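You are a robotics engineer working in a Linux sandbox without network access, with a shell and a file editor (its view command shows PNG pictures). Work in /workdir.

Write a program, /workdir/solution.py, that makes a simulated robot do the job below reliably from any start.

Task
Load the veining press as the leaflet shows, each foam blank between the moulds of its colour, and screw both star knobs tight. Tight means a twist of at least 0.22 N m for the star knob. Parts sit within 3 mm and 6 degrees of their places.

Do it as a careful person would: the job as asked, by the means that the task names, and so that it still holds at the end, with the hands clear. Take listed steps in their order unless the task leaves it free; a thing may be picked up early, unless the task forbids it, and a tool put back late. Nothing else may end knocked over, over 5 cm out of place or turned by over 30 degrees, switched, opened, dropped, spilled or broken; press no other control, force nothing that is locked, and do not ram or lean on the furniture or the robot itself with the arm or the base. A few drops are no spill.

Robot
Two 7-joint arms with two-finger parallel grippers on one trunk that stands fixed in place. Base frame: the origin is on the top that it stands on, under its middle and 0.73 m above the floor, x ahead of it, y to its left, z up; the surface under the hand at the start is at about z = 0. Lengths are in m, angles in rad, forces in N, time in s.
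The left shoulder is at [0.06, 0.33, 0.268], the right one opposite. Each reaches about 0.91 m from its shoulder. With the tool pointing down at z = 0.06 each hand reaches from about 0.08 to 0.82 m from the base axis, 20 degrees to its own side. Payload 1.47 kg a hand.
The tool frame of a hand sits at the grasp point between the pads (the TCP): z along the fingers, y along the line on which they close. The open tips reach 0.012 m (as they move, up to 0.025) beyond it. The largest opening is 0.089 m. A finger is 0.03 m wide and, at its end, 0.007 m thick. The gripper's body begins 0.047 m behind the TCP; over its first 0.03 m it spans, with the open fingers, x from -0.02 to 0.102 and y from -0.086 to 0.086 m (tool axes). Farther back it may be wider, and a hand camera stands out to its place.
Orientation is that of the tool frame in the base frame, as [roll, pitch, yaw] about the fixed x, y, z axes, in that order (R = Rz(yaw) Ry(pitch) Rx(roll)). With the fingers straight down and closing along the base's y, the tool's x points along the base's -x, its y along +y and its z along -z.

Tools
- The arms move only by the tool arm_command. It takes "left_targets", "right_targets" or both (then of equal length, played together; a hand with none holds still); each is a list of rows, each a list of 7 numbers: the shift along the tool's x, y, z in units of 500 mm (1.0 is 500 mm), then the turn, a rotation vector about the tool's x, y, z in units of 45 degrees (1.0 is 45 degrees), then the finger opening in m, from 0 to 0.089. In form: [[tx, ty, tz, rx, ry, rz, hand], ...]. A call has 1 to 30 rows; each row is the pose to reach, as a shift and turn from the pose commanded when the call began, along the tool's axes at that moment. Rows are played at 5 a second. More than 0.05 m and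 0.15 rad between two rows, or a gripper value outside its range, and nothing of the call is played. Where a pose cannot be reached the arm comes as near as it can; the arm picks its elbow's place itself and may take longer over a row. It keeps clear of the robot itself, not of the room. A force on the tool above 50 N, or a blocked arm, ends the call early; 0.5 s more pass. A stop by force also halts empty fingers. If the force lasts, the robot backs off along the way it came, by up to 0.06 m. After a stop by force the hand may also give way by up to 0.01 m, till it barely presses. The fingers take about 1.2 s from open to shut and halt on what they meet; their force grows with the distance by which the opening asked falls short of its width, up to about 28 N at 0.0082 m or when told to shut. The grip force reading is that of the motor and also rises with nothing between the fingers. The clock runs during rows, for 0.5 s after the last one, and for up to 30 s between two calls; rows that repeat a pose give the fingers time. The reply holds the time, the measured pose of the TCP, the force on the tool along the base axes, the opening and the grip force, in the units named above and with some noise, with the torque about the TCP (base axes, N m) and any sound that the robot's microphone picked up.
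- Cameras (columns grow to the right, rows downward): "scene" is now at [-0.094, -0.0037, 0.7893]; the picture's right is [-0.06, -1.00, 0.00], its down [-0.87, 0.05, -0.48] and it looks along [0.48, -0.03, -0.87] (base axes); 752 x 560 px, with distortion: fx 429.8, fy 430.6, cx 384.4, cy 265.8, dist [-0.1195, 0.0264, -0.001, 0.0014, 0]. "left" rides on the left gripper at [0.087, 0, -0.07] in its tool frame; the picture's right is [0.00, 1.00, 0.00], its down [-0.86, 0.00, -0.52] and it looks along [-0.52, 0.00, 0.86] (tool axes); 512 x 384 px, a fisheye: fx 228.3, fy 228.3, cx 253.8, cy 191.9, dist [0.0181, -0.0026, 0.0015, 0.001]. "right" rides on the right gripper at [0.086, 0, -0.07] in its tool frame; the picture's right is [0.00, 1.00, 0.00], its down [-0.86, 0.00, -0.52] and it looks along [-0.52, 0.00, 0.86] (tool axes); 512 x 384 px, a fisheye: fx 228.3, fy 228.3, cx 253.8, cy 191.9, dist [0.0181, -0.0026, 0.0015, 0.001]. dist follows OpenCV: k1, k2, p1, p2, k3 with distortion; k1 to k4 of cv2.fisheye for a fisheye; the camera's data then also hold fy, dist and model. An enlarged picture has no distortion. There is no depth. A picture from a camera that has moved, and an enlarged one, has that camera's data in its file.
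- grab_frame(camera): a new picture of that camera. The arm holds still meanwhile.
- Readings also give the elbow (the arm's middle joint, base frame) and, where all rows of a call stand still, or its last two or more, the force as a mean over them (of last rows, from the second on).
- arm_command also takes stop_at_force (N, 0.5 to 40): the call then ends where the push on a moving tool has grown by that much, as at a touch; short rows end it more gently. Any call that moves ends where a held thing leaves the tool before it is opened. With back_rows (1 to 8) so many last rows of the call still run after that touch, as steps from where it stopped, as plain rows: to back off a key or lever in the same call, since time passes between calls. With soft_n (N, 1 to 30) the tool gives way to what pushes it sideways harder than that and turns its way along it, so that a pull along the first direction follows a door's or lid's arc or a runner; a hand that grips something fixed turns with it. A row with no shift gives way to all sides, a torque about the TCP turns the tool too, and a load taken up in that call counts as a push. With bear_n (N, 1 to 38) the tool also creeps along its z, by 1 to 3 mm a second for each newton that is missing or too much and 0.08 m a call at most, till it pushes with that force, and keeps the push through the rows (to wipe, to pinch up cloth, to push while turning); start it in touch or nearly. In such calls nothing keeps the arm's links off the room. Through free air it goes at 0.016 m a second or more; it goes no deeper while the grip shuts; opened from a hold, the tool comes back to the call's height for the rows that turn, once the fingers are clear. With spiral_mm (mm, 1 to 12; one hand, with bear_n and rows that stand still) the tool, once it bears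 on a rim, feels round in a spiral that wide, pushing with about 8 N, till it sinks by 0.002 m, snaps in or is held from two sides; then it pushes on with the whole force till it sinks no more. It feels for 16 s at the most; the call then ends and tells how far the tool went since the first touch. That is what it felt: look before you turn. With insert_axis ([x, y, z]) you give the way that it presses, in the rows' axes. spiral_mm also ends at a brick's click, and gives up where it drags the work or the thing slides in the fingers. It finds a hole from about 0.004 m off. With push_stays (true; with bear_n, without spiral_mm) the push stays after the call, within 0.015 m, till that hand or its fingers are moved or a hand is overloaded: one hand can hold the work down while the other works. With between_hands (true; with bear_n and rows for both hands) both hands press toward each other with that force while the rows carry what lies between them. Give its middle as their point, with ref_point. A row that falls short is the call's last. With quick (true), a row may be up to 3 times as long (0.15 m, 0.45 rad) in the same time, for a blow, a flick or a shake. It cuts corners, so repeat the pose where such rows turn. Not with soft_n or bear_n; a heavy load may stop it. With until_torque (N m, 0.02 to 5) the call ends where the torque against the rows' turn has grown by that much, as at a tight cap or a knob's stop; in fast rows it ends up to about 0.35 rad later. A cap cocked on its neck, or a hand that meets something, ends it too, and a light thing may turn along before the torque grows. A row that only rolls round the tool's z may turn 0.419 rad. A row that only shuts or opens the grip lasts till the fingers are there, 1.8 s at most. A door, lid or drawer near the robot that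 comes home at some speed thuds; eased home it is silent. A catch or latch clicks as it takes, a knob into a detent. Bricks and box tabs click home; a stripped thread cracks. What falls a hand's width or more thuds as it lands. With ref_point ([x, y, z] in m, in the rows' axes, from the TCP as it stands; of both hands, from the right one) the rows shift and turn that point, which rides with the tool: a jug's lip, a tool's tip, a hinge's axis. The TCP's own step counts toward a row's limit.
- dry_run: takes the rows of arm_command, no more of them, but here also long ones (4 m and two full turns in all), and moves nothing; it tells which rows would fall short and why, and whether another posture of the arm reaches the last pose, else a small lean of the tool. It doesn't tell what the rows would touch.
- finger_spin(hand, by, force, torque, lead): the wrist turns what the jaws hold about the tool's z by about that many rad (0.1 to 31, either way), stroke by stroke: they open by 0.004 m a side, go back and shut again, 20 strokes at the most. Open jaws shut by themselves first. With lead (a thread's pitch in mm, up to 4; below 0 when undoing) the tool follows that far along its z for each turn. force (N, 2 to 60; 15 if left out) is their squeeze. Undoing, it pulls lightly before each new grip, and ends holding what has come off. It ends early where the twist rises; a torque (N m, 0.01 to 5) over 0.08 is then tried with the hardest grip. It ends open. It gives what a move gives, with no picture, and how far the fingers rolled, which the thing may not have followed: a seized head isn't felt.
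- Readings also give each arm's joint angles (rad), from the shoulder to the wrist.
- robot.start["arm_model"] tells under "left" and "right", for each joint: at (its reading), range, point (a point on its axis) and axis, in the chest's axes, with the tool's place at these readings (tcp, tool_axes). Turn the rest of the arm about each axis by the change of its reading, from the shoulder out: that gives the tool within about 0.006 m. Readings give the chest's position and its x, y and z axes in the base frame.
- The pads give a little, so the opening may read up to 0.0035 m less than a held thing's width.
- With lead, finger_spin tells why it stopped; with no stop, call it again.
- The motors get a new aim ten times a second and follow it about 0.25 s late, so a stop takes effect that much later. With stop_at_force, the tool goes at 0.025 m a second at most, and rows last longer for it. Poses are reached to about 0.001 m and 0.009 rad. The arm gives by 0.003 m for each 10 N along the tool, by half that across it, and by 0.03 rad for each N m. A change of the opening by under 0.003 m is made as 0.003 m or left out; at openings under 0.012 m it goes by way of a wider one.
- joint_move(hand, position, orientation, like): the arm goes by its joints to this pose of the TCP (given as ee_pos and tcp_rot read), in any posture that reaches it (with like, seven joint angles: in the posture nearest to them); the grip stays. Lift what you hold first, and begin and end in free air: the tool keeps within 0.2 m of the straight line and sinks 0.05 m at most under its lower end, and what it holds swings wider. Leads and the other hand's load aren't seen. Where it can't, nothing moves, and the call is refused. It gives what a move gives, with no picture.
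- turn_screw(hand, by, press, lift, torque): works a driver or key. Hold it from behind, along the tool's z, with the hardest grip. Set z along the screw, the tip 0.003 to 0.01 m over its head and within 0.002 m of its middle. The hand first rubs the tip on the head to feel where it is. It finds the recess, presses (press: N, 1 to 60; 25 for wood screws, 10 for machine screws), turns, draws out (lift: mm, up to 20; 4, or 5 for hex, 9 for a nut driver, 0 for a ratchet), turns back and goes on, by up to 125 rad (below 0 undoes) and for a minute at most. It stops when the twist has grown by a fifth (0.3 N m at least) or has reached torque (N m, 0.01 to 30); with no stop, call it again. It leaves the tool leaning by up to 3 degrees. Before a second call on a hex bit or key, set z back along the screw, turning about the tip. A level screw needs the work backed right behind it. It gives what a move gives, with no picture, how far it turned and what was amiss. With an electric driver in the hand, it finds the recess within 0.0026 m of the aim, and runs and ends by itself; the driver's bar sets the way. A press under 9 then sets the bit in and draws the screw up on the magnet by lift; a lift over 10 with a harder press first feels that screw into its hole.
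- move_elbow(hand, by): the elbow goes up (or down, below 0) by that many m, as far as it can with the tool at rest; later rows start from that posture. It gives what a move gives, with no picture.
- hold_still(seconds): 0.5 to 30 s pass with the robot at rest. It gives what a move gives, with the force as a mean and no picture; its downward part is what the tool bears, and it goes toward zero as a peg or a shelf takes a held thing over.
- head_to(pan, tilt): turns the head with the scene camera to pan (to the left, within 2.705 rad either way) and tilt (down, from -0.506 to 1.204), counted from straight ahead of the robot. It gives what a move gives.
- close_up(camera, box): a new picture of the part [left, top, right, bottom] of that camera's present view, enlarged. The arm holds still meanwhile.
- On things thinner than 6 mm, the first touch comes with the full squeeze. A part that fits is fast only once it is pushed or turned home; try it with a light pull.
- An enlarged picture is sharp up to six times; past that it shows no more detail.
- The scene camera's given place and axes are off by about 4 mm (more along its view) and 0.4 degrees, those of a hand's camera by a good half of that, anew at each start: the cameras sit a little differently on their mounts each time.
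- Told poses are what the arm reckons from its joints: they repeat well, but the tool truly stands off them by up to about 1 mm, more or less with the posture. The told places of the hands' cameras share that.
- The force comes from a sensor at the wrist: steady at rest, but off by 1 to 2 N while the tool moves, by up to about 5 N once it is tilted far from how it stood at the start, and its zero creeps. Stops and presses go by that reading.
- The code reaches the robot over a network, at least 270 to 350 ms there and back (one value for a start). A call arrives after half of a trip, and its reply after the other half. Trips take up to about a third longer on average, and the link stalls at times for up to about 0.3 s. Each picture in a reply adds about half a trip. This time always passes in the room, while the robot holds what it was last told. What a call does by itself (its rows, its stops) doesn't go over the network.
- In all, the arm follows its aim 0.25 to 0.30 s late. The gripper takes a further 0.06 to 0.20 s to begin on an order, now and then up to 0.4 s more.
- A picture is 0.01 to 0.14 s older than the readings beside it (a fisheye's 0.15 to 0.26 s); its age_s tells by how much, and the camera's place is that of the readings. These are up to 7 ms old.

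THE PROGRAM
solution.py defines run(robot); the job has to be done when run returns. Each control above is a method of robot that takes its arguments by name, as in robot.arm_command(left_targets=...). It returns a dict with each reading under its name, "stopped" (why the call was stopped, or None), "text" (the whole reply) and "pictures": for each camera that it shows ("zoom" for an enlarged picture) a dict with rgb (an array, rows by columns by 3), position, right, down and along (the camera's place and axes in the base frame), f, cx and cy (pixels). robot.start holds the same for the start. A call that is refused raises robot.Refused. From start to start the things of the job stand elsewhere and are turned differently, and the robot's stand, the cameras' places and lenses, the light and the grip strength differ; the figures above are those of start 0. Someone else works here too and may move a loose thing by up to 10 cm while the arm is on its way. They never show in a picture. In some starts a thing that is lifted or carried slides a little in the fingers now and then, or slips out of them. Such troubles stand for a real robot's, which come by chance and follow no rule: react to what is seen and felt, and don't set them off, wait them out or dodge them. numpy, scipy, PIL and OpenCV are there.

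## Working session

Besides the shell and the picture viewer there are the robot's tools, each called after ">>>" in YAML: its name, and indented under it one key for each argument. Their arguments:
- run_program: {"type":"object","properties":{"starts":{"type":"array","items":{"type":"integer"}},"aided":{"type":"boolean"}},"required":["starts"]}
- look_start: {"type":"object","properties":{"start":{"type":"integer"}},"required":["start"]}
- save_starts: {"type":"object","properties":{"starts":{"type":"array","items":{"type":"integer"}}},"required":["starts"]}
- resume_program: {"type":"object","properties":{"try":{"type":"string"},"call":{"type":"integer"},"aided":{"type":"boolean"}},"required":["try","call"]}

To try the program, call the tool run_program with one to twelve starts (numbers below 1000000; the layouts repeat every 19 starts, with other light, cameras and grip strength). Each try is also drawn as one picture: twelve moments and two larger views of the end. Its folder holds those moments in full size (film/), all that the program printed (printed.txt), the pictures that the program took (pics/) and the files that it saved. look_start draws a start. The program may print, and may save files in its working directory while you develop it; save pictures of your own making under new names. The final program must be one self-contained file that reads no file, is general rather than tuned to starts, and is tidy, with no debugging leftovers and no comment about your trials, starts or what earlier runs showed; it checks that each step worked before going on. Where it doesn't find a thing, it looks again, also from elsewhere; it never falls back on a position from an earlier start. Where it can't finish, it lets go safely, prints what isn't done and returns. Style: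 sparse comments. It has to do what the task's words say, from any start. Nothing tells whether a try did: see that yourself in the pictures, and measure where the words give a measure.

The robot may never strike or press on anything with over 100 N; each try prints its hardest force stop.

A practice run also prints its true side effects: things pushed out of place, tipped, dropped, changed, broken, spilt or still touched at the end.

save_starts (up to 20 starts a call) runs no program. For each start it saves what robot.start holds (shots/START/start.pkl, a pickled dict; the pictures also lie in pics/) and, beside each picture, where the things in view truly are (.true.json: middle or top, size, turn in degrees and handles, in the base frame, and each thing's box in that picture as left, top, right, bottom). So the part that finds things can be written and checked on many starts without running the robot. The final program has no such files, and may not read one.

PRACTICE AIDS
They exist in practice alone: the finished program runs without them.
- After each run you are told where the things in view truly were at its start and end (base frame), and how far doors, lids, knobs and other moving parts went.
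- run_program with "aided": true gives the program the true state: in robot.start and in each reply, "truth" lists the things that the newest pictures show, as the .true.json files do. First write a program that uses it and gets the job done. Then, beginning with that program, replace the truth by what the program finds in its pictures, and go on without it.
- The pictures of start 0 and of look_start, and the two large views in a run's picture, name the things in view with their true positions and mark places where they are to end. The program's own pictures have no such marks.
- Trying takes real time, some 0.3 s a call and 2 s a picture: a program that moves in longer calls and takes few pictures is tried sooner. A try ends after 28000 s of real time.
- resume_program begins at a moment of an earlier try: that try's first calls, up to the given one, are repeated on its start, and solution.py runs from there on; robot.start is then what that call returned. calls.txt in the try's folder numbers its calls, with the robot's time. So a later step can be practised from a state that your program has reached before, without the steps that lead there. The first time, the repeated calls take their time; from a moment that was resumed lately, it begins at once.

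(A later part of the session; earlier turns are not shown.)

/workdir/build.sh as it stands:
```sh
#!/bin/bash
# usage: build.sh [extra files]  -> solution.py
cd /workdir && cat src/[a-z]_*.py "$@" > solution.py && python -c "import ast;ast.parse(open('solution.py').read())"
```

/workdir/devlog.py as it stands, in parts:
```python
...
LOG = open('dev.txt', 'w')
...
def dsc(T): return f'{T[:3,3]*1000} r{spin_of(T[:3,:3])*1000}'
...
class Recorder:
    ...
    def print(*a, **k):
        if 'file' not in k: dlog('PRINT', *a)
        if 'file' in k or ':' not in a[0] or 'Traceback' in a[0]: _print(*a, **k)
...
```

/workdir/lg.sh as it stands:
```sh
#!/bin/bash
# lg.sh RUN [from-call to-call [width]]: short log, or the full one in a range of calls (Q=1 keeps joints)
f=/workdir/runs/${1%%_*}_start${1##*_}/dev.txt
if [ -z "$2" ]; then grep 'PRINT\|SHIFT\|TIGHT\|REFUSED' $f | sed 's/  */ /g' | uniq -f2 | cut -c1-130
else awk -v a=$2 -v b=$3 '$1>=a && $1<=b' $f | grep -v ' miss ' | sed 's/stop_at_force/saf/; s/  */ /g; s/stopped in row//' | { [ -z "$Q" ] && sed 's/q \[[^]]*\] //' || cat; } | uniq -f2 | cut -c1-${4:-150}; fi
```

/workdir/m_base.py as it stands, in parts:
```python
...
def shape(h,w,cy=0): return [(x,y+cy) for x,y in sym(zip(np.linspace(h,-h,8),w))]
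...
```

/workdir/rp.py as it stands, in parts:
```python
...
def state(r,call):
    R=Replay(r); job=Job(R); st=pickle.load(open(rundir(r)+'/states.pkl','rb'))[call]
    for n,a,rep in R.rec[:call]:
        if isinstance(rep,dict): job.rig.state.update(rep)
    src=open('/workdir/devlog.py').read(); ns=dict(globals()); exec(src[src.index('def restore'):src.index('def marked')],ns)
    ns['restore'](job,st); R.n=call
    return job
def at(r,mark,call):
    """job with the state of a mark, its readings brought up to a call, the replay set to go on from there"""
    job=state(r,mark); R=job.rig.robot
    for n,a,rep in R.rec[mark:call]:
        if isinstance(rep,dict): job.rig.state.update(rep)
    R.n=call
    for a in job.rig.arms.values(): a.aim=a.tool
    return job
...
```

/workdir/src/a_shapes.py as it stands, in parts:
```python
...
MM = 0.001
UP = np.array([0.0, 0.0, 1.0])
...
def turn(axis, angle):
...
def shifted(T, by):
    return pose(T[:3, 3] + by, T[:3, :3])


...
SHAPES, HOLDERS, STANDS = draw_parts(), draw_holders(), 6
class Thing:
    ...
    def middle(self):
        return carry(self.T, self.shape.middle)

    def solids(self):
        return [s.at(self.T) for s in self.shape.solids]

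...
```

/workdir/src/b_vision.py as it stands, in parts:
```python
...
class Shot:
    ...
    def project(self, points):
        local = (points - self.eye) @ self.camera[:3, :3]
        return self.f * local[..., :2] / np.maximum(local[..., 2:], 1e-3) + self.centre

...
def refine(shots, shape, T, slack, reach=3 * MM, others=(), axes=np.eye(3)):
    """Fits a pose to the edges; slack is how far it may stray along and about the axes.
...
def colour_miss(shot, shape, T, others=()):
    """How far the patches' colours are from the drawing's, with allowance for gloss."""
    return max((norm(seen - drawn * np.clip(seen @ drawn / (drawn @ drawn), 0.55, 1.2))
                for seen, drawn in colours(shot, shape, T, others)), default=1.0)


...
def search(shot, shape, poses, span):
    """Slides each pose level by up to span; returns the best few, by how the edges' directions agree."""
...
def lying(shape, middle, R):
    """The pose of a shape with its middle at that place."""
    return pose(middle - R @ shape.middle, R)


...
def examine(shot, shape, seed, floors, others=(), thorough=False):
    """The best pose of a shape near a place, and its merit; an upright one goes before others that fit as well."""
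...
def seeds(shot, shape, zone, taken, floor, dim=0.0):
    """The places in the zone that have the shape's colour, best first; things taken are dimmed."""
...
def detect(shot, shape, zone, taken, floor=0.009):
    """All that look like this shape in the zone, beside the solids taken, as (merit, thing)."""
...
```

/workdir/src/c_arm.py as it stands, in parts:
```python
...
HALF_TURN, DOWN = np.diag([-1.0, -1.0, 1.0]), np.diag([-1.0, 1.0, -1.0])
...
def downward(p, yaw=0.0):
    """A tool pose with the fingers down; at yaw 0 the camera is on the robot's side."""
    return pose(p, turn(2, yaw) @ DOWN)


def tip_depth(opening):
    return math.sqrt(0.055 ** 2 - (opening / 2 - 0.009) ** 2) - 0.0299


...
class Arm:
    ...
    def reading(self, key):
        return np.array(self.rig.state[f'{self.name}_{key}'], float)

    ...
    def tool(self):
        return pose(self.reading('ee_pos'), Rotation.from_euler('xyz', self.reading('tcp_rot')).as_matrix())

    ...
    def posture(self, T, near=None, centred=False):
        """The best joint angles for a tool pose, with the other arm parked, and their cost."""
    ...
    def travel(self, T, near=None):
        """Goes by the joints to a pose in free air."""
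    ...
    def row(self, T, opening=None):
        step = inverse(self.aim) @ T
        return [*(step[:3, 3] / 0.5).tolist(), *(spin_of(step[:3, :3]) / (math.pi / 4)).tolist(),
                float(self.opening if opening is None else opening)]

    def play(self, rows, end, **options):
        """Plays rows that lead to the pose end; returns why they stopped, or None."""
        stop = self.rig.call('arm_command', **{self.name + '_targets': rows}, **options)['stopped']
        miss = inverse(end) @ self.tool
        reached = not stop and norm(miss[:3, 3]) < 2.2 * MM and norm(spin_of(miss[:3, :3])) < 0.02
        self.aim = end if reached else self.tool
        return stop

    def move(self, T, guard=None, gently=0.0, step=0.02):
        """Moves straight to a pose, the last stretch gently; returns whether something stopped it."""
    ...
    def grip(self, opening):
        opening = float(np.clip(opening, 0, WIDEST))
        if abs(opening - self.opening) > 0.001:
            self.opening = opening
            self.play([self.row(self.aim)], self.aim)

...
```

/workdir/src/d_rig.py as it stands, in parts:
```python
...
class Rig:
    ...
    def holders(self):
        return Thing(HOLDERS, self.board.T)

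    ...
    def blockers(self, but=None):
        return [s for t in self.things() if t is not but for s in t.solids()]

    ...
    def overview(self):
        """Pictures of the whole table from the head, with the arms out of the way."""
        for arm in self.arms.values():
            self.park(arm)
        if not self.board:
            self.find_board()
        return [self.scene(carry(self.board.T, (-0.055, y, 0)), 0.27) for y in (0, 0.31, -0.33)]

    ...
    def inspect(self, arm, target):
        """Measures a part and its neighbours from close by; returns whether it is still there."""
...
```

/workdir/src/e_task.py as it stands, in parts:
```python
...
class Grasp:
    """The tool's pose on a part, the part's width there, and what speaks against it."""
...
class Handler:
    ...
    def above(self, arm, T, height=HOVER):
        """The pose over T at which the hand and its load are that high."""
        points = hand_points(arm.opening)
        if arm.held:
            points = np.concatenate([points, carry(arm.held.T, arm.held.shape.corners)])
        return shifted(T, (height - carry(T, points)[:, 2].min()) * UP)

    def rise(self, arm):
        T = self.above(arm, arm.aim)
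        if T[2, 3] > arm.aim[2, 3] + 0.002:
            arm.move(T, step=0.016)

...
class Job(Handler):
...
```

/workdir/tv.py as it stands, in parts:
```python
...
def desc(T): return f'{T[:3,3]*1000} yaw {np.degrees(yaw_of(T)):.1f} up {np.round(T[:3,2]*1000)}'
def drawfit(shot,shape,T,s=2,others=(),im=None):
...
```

View /tmp/o.png

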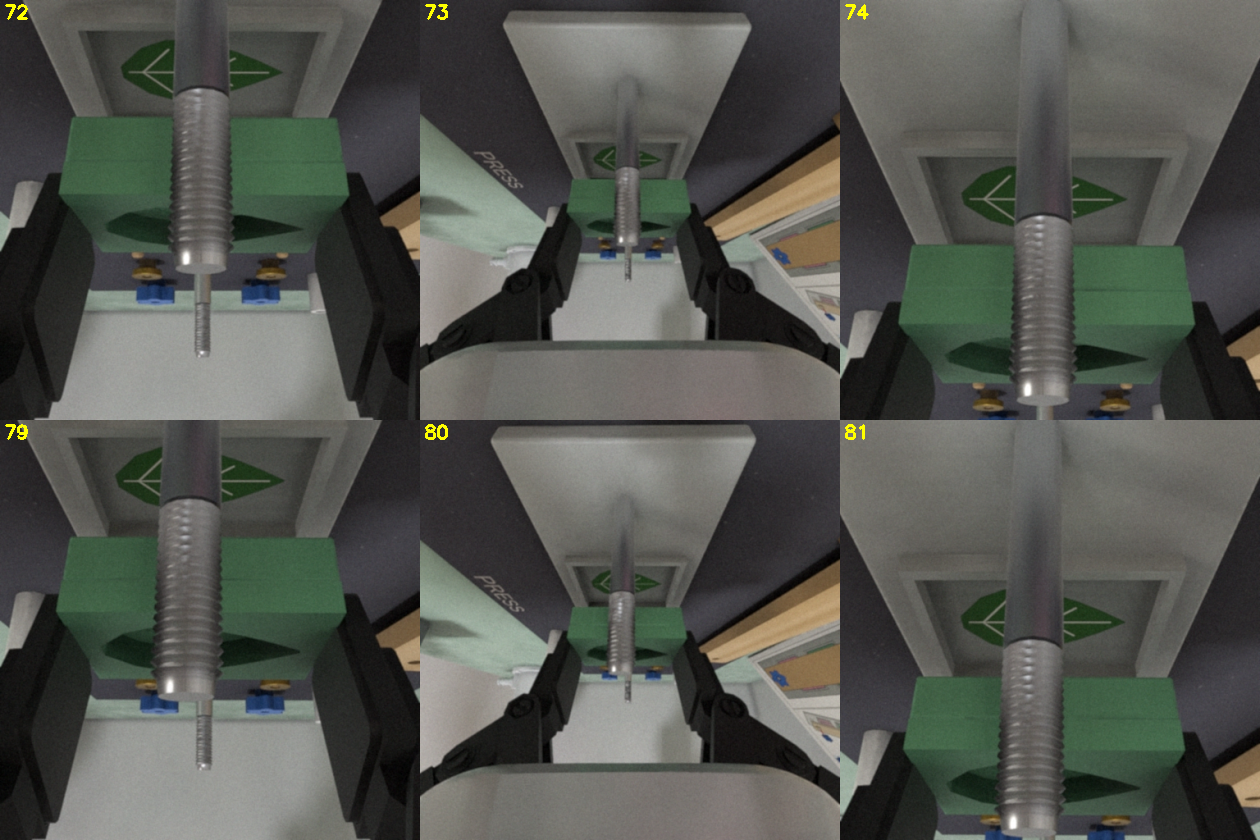

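```bash
cd /workdir && ./lg.sh 013_15 200 250 120 | grep -v ' \. ' | head -50; python rp.py 013_15 203-240
```

```text
 202 350.9 base [333.68 48.44 5.75] r[ 0. 0. -1.66]
 202 350.9 SEAT sleeve [-0.19 -0.16 -0.13] r[-1.99 4.03 -4.76]
 202 350.9 MARK fill sleeve
 202 350.9 SHIFT sleeve False
 202 350.9 PRINT placing the sleeve: the sleeve cannot be taken
 202 350.9 MARK regroup 
 202 350.9 MARK fill sleeve
 205 362.2 gather (['sleeve'],) missing ['sleeve']
 205 362.2 scrutinize sleeve 0.0 False
 205 362.2 scrutinize sleeve 0.69 [344.57 159.46 16.74] r[ -1.98 1711.31 26.71]
 205 362.2 scrutinize sleeve 0.0 False
 205 362.2 scrutinize sleeve 0.69 [376.39 159.79 13.11] r[ 2054.31 30.09 -2368.36]
 205 362.2 scrutinize sleeve 0.0 False
 205 362.2 scrutinize sleeve 0.65 [309.13 146.18 30.14] r[ 1231.59 1222.06 -1207.41]
 209 367.5 gather (['sleeve'],) missing []
 209 367.5 MARK fill sleeve
 212 381.9 gather missing []
 213 381.9 scrutinize sleeve 0.61 [369.31 -73.23 23.91] r[-831.62 -2.09 1.51]
 213 381.9 gather (['sleeve'],) missing ['sleeve']
 213 381.9 inspect sleeve False [365.97 -11.11 17.46] r[ 1205.95 -1180.07 1237.41]
 213 381.9 PRINT placing the sleeve: the sleeve is not where it was
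 213 381.9 MARK regroup 
 213 381.9 MARK fill sleeve
 215 385.9 gather (['sleeve'],) missing ['sleeve']
 215 385.9 scrutinize sleeve 0.0 False
 219 391.6 gather (['sleeve'],) missing []
 219 391.6 MARK fill sleeve
 221 404.1 gather missing []
 222 404.1 scrutinize sleeve 0.71 [375.88 -33.23 12.46] r[-2117.84 -21.11 2315.67]
 222 404.1 inspect sleeve True [375.88 -33.23 12.46] r[ 5.66 -1481.65 6.19]
 222 404.1 PRINT placing the sleeve: the sleeve cannot be taken as planned
 222 404.1 MARK regroup 
 222 404.1 MARK fill sleeve
 222 404.1 SHIFT sleeve False
 222 404.1 PRINT placing the sleeve: the sleeve cannot be taken
 222 404.1 MARK regroup 
 222 404.1 MARK fill sleeve
 225 410.8 base [334.25 49.24 5.27] r[ 0. 0. -3.78]
 225 410.8 SEAT sleeve None
 227 413.4 gather (['sleeve'],) missing ['sleeve']
 227 413.4 scrutinize sleeve 0.0 False
 231 419.0 gather (['sleeve'],) missing []
 231 419.0 MARK fill sleeve
 233 431.9 gather missing []
 234 431.9 scrutinize sleeve 0.66 [368.44 -66.72 17.01] r[-838.48 17.28 -16.08]
 234 431.9 gather (['sleeve'],) missing ['sleeve']
 234 431.9 inspect sleeve False [366.04 -11.19 17.4 ] r[ 1207.23 -1178.82 1239.14]
 234 431.9 PRINT placing the sleeve: the sleeve is not where it was
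 234 431.9 MARK regroup 
 234 431.9 MARK fill sleeve
```

View /tmp/o.png

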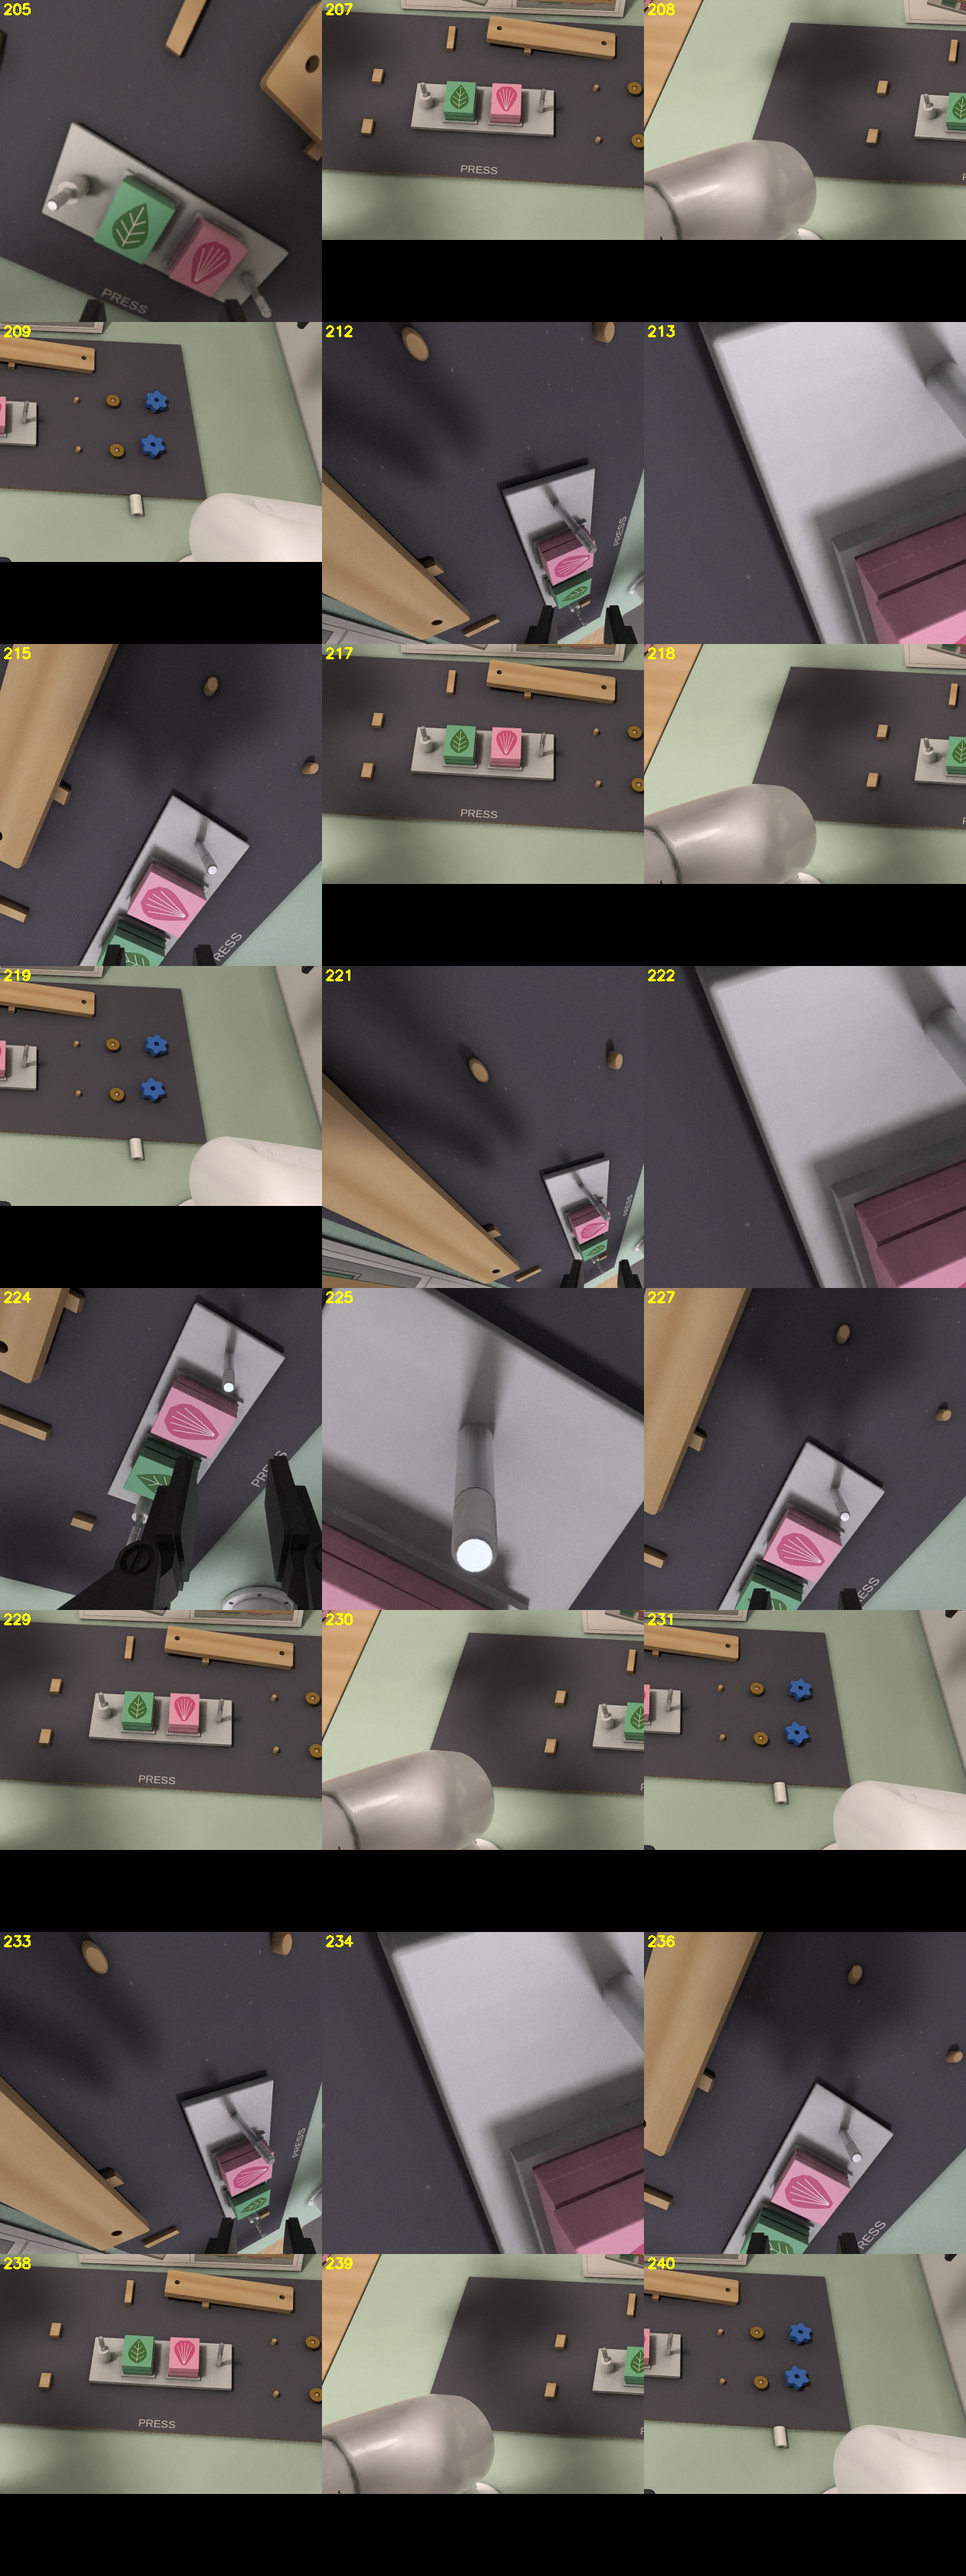

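```bash
cd /workdir && sed -n 40,70p rp.py; grep 'thing sleeve' runs/013_start15/dev.txt; cat > /tmp/t.py <<'E'
from rp import *
job,R=at('013_15',202,209); rig=job.rig
E
grep -n "def at" -A14 rp.py | head -5
```

```text
    src=open('/workdir/devlog.py').read(); ns=dict(globals()); exec(src[src.index('def restore'):src.index('def marked')],ns)
    ns['restore'](job,st); R.n=call
    return job
def at(r,mark,call):
    """job with the state of a mark, its readings brought up to a call, the replay set to go on from there"""
    job=state(r,mark); R=job.rig.robot
    for n,a,rep in R.rec[mark:call]:
        if isinstance(rep,dict): job.rig.state.update(rep)
    R.n=call
    for a in job.rig.arms.values(): a.aim=a.tool
    return job
if __name__=='__main__':
    cs=[]
    for a in sys.argv[2:]:
        cs+=list(range(int(a.split('-')[0]),int(a.split('-')[-1])+1))
    pics(sys.argv[1],cs)
  31   79.2 thing sleeve [ 241.26 -133.37    6.01] r[ -0.     0.   -32.97]
  31   79.2 thing sleeve [358.87  58.85  17.3 ] r[-1165.59 -1197.91 -1203.83]
43:def at(r,mark,call):
44-    """job with the state of a mark, its readings brought up to a call, the replay set to go on from there"""
45-    job=state(r,mark); R=job.rig.robot
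46-    for n,a,rep in R.rec[mark:call]:
47-        if isinstance(rep,dict): job.rig.state.update(rep)
```

```bash
cd /workdir && cat > /tmp/t.py <<'E'
from rp import *
job=at('013_15',202,206); rig=job.rig
rig.park=lambda a:None
shots=rig.overview(); sh=SHAPES['sleeve']
taken=rig.blockers()+rig.holders.solids()[-1:]
for shot in shots:
    print([ (round(m,2),desc(t.T)) for m,t in detect(shot,sh,rig.zone,taken)])
    print([ (p*1000).round() for p in itertools.islice(seeds(shot,sh,rig.zone,taken,0.009),30)][:12])
shot=shots[2]
m,T=examine(shot,sh,np.array([.196,-.232,.009]),[0.009]); print(m,T is not None and desc(T))
T0=lying(sh,np.array([.196,-.232,.009]),turn(1,math.pi/2))
for score,T in search(shot,sh,[lying(sh,np.array([.196,-.232,.009]),turn(2,a)@turn(1,math.pi/2)) for a in np.arange(0,3.2,.15)],.016):
    r=refine([shot],sh,T,[.01,.01,.002,.03,.03,.2],3*MM); print(round(score,2),desc(r[0]),r[1:],colour_miss(shot,sh,r[0]))
    break
im=drawfit(shot,sh,r[0],4); u,v=(shot.project(np.array([.196,-.232,.009]))*4).astype(int); cv2.imwrite('/tmp/o.png',im[v-200:v+200,u-200:u+200])
E
PYTHONPATH=. python /tmp/t.py
```

```text
Traceback (most recent call last):
  File "/tmp/t.py", line 1, in <module>
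    from rp import *
  File "/workdir/rp.py", line 2, in <module>
    from tv import *
  File "/workdir/tv.py", line 2, in <module>
    exec(''.join(open(f).read() for f in sorted(glob.glob('/workdir/src/[a-z]_*.py'))))
    ~~~~^^^^^^^^^^^^^^^^^^^^^^^^^^^^^^^^^^^^^^^^^^^^^^^^^^^^^^^^^^^^^^^^^^^^^^^^^^^^^^^
  File "<string>", line 12, in <module>
ModuleNotFoundError: No module named 'cv2'
```

View /tmp/o.png

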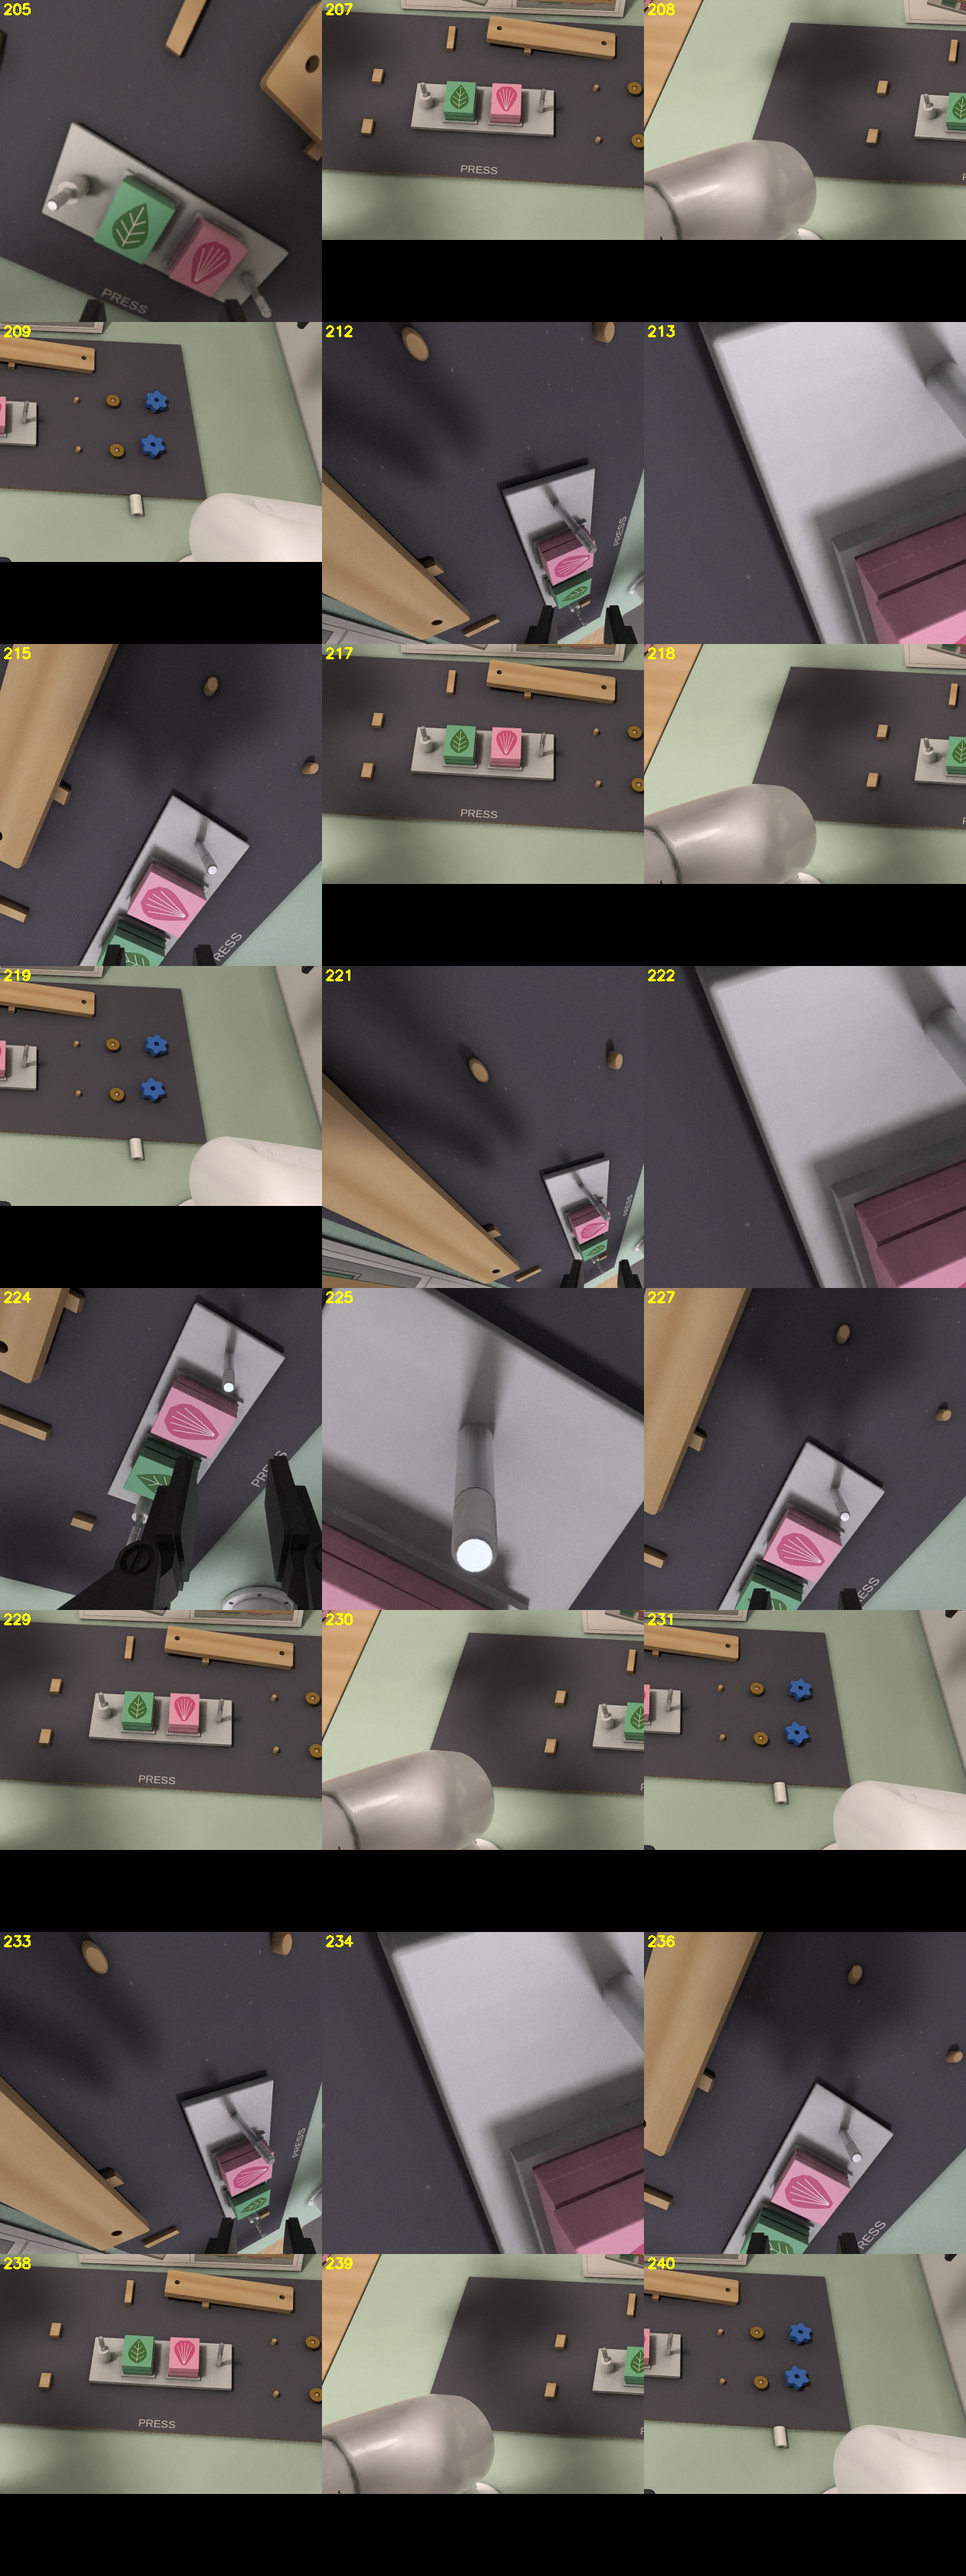

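```bash
cd /workdir && cp /tmp/t.py t.py && python t.py
```

```text
[(np.float64(0.79), '[365.97 -11.11  17.46] yaw -89.1 up [  22. -999.   26.]')]
[array([224.,  63.,  25.]), array([375., -29.,  25.]), array([224.,  29.,  25.]), array([222.,  47.,  25.]), array([375.,  52.,  25.]), array([375., -47.,  25.]), array([375., 131.,  25.]), array([373., 164.,  25.]), array([166., 268.,  25.]), array([190.,  32.,  25.]), array([141., 248.,  25.]), array([134., -36.,  25.])]
[]
[array([209., 367.,  25.]), array([231., 367.,  25.]), array([200., 353.,  25.]), array([170., 356.,  25.]), array([220., 380.,  25.]), array([179., 340.,  25.]), array([247., 407.,  25.]), array([195., 337.,  25.]), array([154., 364.,  25.]), array([222., 396.,  25.]), array([168., 373.,  25.]), array([186., 362.,  25.])]
[]
[array([ 155., -326.,   25.]), array([ 134., -342.,   25.]), array([ 211., -405.,   25.]), array([ 199., -385.,   25.]), array([ 137., -326.,   25.]), array([ 186., -396.,   25.]), array([ 215., -389.,   25.]), array([ 132., -358.,   25.]), array([ 150., -344.,   25.]), array([ 200., -418.,   25.]), array([ 208., -371.,   25.]), array([ 175., -409.,   25.])]
0.8648456333539684 [ 181.34 -232.37   17.67] yaw -4.7 up [1000.   26.    6.]
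0.57 [ 216.42 -234.06    9.7 ] yaw 6.1 up [-999.  -29.  -13.] (np.float64(0.9015489139400481), np.float64(1.0)) 0.004825202981935509
```

```bash
cd /workdir && ./lg.sh 013_17 76 114 135 | grep -v 'gather\|MARK' | cut -c1-135
```

```text
 76 152.5 . joint l [278.6 140.2 131.5] F [0.4, 0.4, 0.3] Mz 0.02 w 0.0651 0.0 
 77 154.0 . arm_c l 1 [278.8 140.4 131.7] F [0.0, 0.3, 0.4] Mz 0.01 w 0.0431 0.0 
 79 154.0 inspect leaf blank True [289.54 142.01 16. ] r[-0. -0. -0.55]
 80 156.5 . arm_c l 1 [282.6 142.3 120.5] F [0.0, 0.0, 0.6] Mz 0.01 w 0.0431 0.0 
 81 161.3 . arm_c l 8 {'saf': 5} [283.1 142.3 38.9] F [-0.2, -0.3, 0.6] Mz 0.02 w 0.0431 0.0 
 82 163.4 . arm_c l 1 [283.1 142.3 39.1] F [-0.2, -0.1, 0.9] Mz 0.01 w 0.0291 9.8 
 83 165.7 . arm_c l 7 [282.9 141.8 137.6] F [-0.1, 0.0, 0.0] Mz 0.0 w 0.0291 9.9 
 83 165.7 picked leaf blank left cost 0.12 lean 0.0 open 0.043 hold [ 6.49 0.3 23.09] r[3139.99 -5.42 -3.14]
 84 167.3 . joint l [309.9 67.7 145.9] F [-3.3, -2.6, -0.3] Mz -0.01 w 0.0236 0.0 stopped (left hand): the held thing left the tool; th
 84 167.3 PRINT placing the leaf blank: the leaf blank slipped out
 85 168.6 . joint l [285.3 67.5 180.7] F [0.2, -0.1, 0.2] Mz 0.01 w 0.0236 0.1 
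 86 168.6 SHIFT leaf blank False
 87 172.8 . joint l [397.4 142.8 137. ] F [0.1, -0.4, 0.3] Mz 0.02 w 0.0236 0.0 
 88 174.5 . arm_c l 1 [397.3 142.3 137.2] F [-0.2, -0.4, 0.2] Mz 0.01 w 0.0465 0.0 
 90 174.5 inspect petal blank True [389.66 141.66 16. ] r[ 0. 0. -0.09]
 91 177.2 . arm_c l 1 [396.4 141.1 120.3] F [-0.5, 0.1, 0.3] Mz 0.01 w 0.0465 0.0 
 92 181.9 . arm_c l 8 {'saf': 5} [397. 141.5 40.5] F [0.0, -0.1, 0.5] Mz 0.01 w 0.0465 0.1 
 93 183.7 . arm_c l 1 [397.1 141.5 40.6] F [-0.1, 0.0, 0.5] Mz 0.01 w 0.0285 0.1 
 94 185.2 . arm_c l 1 [397.1 141.5 40.6] F [-0.1, 0.1, 0.5] Mz 0.01 w 0.0465 0.0 
 94 185.2 PRINT placing the leaf blank: the fingers missed the petal blank
 95 187.3 . arm_c l 6 [396.9 141.4 135.7] F [-0.1, 0.0, 0.6] Mz 0.0 w 0.0465 0.0 
 95 187.3 SHIFT leaf blank False
 96 189.8 . joint l [397.1 141.2 135.4] F [0.0, 0.1, 0.7] Mz 0.0 w 0.0465 0.1 
 98 189.8 inspect petal blank True [389.57 140.67 16. ] r[ 0. 0. -0.94]
 99 193.1 . arm_c l 1 [397.1 141. 119.9] F [0.2, -0.2, 0.6] Mz 0.02 w 0.0465 0.1 
 100 197.8 . arm_c l 8 {'saf': 5} [396.7 141. 41. ] F [0.1, -0.3, 0.3] Mz 0.0 w 0.0465 0.1 
 101 199.3 . arm_c l 1 [396.8 141. 41.1] F [0.1, -0.2, 0.3] Mz 0.0 w 0.0285 0.0 
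 102 200.9 . arm_c l 1 [396.8 141. 41. ] F [0.1, -0.2, 0.5] Mz 0.0 w 0.0465 0.0 
 102 200.9 PRINT placing the leaf blank: the fingers missed the petal blank
 103 202.9 . arm_c l 6 [396.4 141.3 135.2] F [0.0, -0.1, 0.3] Mz 0.01 w 0.0465 0.1 
 103 202.9 SHIFT leaf blank False
 104 206.1 . joint l [369.2 377.1 299.9] F [-0.4, -0.2, 0.4] Mz 0.0 w 0.0465 0.0 
 105 208.8 . joint r [396.9 141.1 124.5] F [0.5, -0.4, 0.2] Mz 0.01 w 0.0887 0.0 
 106 210.7 . arm_c r 1 [397.2 140.9 124.3] F [0.7, -0.7, -0.4] Mz 0.0 w 0.0471 0.1 
 108 210.7 inspect petal blank True [388.39 137.9 15.59] r[0.04 7.13 5.95]
 109 213.3 . arm_c r 1 [396.7 137.8 120.1] F [0.4, -0.3, -0.2] Mz 0.01 w 0.0471 0.0 
 110 218.1 . arm_c r 8 {'saf': 5} [395.9 138.1 40.2] F [0.7, -0.3, -0.3] Mz 0.01 w 0.0471 0.0 
 111 219.8 . arm_c r 1 [396.4 138.8 42.2] F [0.4, -0.8, 2.4] Mz 0.01 w 0.0285 0.3 
 112 221.4 . arm_c r 1 [396.5 137.9 40. ] F [0.6, -0.4, -0.6] Mz 0.01 w 0.0471 0.1 
 112 221.4 PRINT placing the leaf blank: the fingers missed the petal blank
 113 223.5 . arm_c r 6 [396.3 137.7 135.3] F [0.1, 0.0, -0.8] Mz 0.0 w 0.0471 0.0 
 113 223.5 SHIFT leaf blank False
 114 228.2 . joint r [ 369.2 -463.5 299.5] F [0.6, -0.5, -0.2] Mz 0.01 w 0.0471 0.1 
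```

```bash
cd /workdir && ./lg.sh 013_6 108 135 135 | grep -v 'gather\|MARK' | cut -c1-135 | head -32; grep -h 'inspect.*blank True' runs/01[0-3]_*/dev.txt | sed 's/  */ /g; s/\[ /[/' | awk '{z=$9+0; if (z<14.5) print}' | cut -c1-100 | head -20
```

```text
 108 194.1 inspect petal blank True [387.39 289.7 15.99] r[ 0. 0. -0.07]
 109 196.2 . arm_c l 1 [394.6 289.7 120.9] F [0.4, 0.4, -0.5] Mz 0.01 w 0.0474 0.1 
 110 200.9 . arm_c l 8 {'saf': 5} [395.3 289.9 39.6] F [0.0, 0.1, -0.5] Mz 0.01 w 0.0474 0.0 
 111 202.9 . arm_c l 1 [395.3 289.8 39.9] F [0.0, -0.1, 0.0] Mz 0.02 w 0.0329 12.8 
 112 204.2 . arm_c l 7 [394.8 290. 75.2] F [0.3, 0.2, -0.4] Mz 0.02 w 0.0274 0.0  3 (left hand): the held thing left the tool; the comm
 112 204.2 PRINT placing the petal blank: the petal blank slipped out
 113 205.8 . arm_c l 4 [395.1 290.2 137.5] F [0.8, 0.4, -0.4] Mz 0.01 w 0.0274 0.1 
 114 207.1 . joint l [371.1 290.2 180.6] F [0.6, 0.1, 0.0] Mz 0.01 w 0.0274 0.1 
 116 210.3 . joint l [369.9 521. 300. ] F [0.4, 0.5, -0.5] Mz 0.01 w 0.0274 0.0 
 117 213.3 . joint r [394.2 289.8 136.3] F [0.0, -0.1, -0.1] Mz 0.0 w 0.0352 0.0 
 118 214.8 . arm_c r 1 [395. 290.2 135.8] F [0.0, 0.0, 0.1] Mz 0.0 w 0.0474 0.0 
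 120 214.8 inspect petal blank True [388.62 290.67 15.99] r[ 0. 0. -3.84]
 121 216.9 . arm_c r 1 [396.3 291.3 121.1] F [-0.4, 0.2, 0.1] Mz 0.0 w 0.0474 0.0 
 122 221.7 . arm_c r 8 {'saf': 5} [396.7 290.7 38.6] F [-0.2, -0.1, 0.1] Mz 0.0 w 0.0474 0.1 
 123 223.7 . arm_c r 1 [396.7 290.7 38.7] F [0.1, -0.2, 0.1] Mz 0.0 w 0.0329 13.7 
 124 226.1 . arm_c r 7 [396.8 291.1 136.7] F [-0.1, 0.0, -0.2] Mz -0.01 w 0.0329 13.4 
 124 226.1 picked petal blank right cost 1.06 lean 0.0 open 0.047 hold [-7.99 0.08 22.74] r[3137.99 12.3 -6.3 ]
 125 228.7 . joint r [340.7 63.9 137.2] F [0.0, 0.0, 0.2] Mz 0.01 w 0.0329 13.7 
 126 228.7 hold 0.98 [ 7.83 -0.8 -22.87] r[ -5.75 5.61 -3132.78]
 128 228.7 base [333.79 101.18 5.77] r[ 0. 0. -4.98]
 129 231.7 . arm_c r 1 [341.8 64. 137.3] F [0.2, -0.1, -0.2] Mz -0.02 w 0.0329 14.0 
 130 234.9 . arm_c r 4 {'saf': 6} [341.6 64.1 76.5] F [0.0, -0.2, 0.0] Mz 0.0 w 0.0329 13.4 
 131 234.9 hold 0.98 [ 8.11 -0.71 -22.6 ] r[ -5.05 5.54 -3135.41]
 133 234.9 base [333.73 101.02 5.98] r[ 0. 0. -5.47]
 134 237.9 . arm_c r 1 [341.6 64.1 76.7] F [0.0, -0.2, 0.0] Mz 0.0 w 0.0329 13.5 
 135 239.9 . arm_c r 5 {'saf': 4} [341.6 63.9 62. ] F [0.0, 0.0, -0.3] Mz 0.0 w 0.0329 13.5 
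 170 357.1 inspect petal blank True [387.32 125.91 12.13] r[520.17 -86.5 346.71]
```

```bash
cd /workdir && cat mkresume.py; cat x1.py | head -30; grep -n MARK runs/013_start17/dev.txt | sed -n 3,7p; cat ed.py
```

```text
import sys,pickle,base64,glob
d='runs/'+sys.argv[1]; call=int(sys.argv[2])
start=pickle.load(open(d+'/rec.pkl','rb'))[0]; st=pickle.load(open(d+'/states.pkl','rb'))[call]
start=dict(start); start['pictures']={c:{**p,'rgb':getattr(p['rgb'],'shape',p['rgb'])} for c,p in start['pictures'].items()}
if len(sys.argv)>3: call=int(sys.argv[3])
open('resume.py','w').write('RESUME = '+repr(base64.b64encode(pickle.dumps((start,st,call),2)).decode())+'\n')
def work(self):
    rig=self.rig; arm=rig.arms['left']; arm.aim=arm.tool; arm.opening=0.02
    for s in self.seats[-2:]: rig.seated[s].T[2,3]=0.061
    arm.roll(-1.047*2,0.4,0,[0.05],[0.05,0.0])
    q0=arm.joints[6]
    for k in range(45):
        arm.roll(0.035,0.4,0,[],[0,0,0])
        r=rig.state
        extra=''
        if k%5==4:
            try: rig.measure_base(arm); extra=dsc(rig.base.T)
            except Trouble as t: extra=str(t)
        print(k,round(q0-arm.joints[6],3),r['left_moment'],r['left_wrist_force'],r['left_gripper_width'],r['left_finger_force'],extra, 'SOUND' if 'sound' in r['text'].lower() else '',file=LOG,flush=True)
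        if abs(yaw_of(rig.base.T))>0.25: break
    print(r['text'],file=LOG)
    arm.grip(0.05); self.rise(arm)
Job.work=work
97:  75  148.6 MARK fill leaf blank
112:  84  167.3 MARK regroup 
113:  84  167.3 MARK fill leaf blank
116:  86  168.6 MARK fill leaf blank
129:  94  185.2 MARK regroup 
def sub(path, pairs):
    path='/workdir/'+path; s=open(path).read()
    for a,b in pairs:
        assert s.count(a)==1,(path,a,s.count(a))
        s=s.replace(a,b)
    open(path,'w').write(s)
def between(path,a,b,new):
    path='/workdir/'+path; s=open(path).read(); assert s.count(a)==1,a
    i=s.index(a); j=s.index(b,i+1) if b else len(s)
    open(path,'w').write(s[:i]+new+s[j:])
```

```bash
cd /workdir && python mkresume.py 013_start17 86 86 && cat > x1.py <<'E'
def work(self):
    rig=self.rig; arm=rig.arms['left']; arm.aim=arm.tool
    th=[t for t in rig.loose if t.shape.name=='leaf blank'][0]
    def see():
        r=rig.inspect(arm,th); print('blank',r,dsc(th.T),file=LOG)
    def over(T):
        arm.travel(self.above(arm,T),arm.posture(T)[0])
    T=downward((*th.middle[:2],0.008+tip_depth(0)),-math.pi/2)
    arm.grip(0.05); over(T); see(); arm.grip(0.0)
    T=downward((*th.middle[:2],0.008+tip_depth(0)),-math.pi/2)
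    arm.move(self.above(arm,T,0.1)); arm.move(shifted(T,-0.003*UP),guard=3,gently=0.008)
    end=shifted(arm.aim,(-0.08,0,0))
    arm.play([arm.row(arm.aim)]*3+[arm.row(shifted(arm.aim,(-0.004*k,0,0))) for k in range(1,21)],end,bear_n=4)
    print(rig.state['text'][-500:],file=LOG)
    arm.aim=arm.tool; self.rise(arm); arm.grip(0.05)
    th.T=shifted(th.T,(-0.08,0,0)); see()
    if th not in rig.loose: th=[t for t in rig.loose if t.shape.name=='leaf blank'][0]; see()
    for yaw,x,width,up,squeeze in [(0,-6.4,29,0,.0045),(0,-6.4,29,0.0008,.0045),(0,-6.4,29,0.0008,.008),(90,0,44.8,0,.0045),(90,0,44.8,0.0008,.0045),(0,-6.4,29,0,.0045),(0,-6.4,29,-0.001,.0045)]:
        opts=[th.T@Grasp((x,0,0),turn(2,math.radians(yaw+k))@DOWN,width,0).T for k in (0,180)]
        T=min(opts,key=lambda T:arm.posture(T)[1]); w=width*MM
        arm.grip(w+0.009); over(T); arm.move(self.above(arm,T,0.1))
        arm.move(shifted(T,-0.003*UP),guard=3,gently=0.008)
        if up: arm.move(shifted(arm.aim,(arm.tool[2,3]+tip_depth(w)-tip_depth(arm.width)+up-arm.aim[2,3])*UP))
        arm.grip(w-squeeze); low=arm.aim
        arm.move(shifted(low,0.012*UP)); print('TEST',yaw,up,squeeze,arm.width,arm.reading('finger_force'),file=LOG)
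        arm.move(shifted(low,0.0015*UP),guard=3,gently=0.004); arm.grip(w+0.009); self.rise(arm); see()
        if th not in rig.loose: th=[t for t in rig.loose if t.shape.name=='leaf blank'][0]; see()
Job.work=work
Job.finish=lambda s:None
E
./build.sh devlog.py resume.py x1.py
```

```text
(no output)
```

>>> resume_program:
  try: "013_start17"
  call: 86

```text
start 17: the program ran to its end; ended at 336 s after 89 calls; force stops 0; side effects: none; picture: runs/014_start17/film.png
truly, at the start (base frame, m): lower leaf mould middle [0.289, 0.305, 0.015], turned -90.0 degrees; leaf blank middle [0.289, 0.14, 0.017], turned -90.0 degrees; upper leaf mould middle [0.289, 0.22, 0.016], turned -90.0 degrees; stop sleeve middle [0.262, -0.092, 0.022], turned -177.0 degrees; thick washer middle [0.289, -0.305, 0.017], turned -90.0 degrees; lower petal mould middle [0.399, 0.303, 0.015], turned -109.0 degrees; petal blank middle [0.389, 0.14, 0.017], turned -90.0 degrees; upper petal mould middle [0.389, 0.22, 0.016], turned -90.0 degrees; stop sleeve middle [0.469, -0.207, 0.022], turned -32.0 degrees; thick washer middle [0.389, -0.305, 0.017], turned -90.0 degrees; press bar middle [0.479, -0.05, 0.022], turned -90.0 degrees; star knob middle [0.297, -0.407, 0.016], turned -91.0 degrees; star knob middle [0.389, -0.39, 0.016], turned -90.0 degrees; press base middle [0.334, -0.05, 0.046], turned -90.0 degrees; press project board middle [0.374, -0.05, 0.009], turned -90.0 degrees; press leaflet middle [0.639, -0.05, 0.133], turned -90.0 degrees
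truly, at the end (base frame, m): lower leaf mould middle [0.335, -0.012, 0.027], turned -90.0 degrees; leaf blank middle [0.254, 0.101, 0.007], turned -99.0 degrees; upper leaf mould middle [0.289, 0.22, 0.016], turned -90.0 degrees; stop sleeve middle [0.262, -0.092, 0.022], turned -177.0 degrees; thick washer middle [0.289, -0.305, 0.017], turned -90.0 degrees; lower petal mould middle [0.333, -0.087, 0.027], turned -90.0 degrees; petal blank middle [0.389, 0.14, 0.017], turned -90.0 degrees; upper petal mould middle [0.389, 0.22, 0.016], turned -90.0 degrees; stop sleeve middle [0.469, -0.207, 0.022], turned -32.0 degrees; thick washer middle [0.389, -0.305, 0.017], turned -90.0 degrees; press bar middle [0.479, -0.05, 0.022], turned -90.0 degrees; star knob middle [0.297, -0.407, 0.016], turned -91.0 degrees; star knob middle [0.389, -0.39, 0.016], turned -90.0 degrees; press base middle [0.334, -0.05, 0.046], turned -90.0 degrees; press project board middle [0.374, -0.05, 0.009], turned -90.0 degrees; press leaflet middle [0.639, -0.05, 0.133], turned -90.0 degrees
calls 175 time 334.9 cpu 2
```

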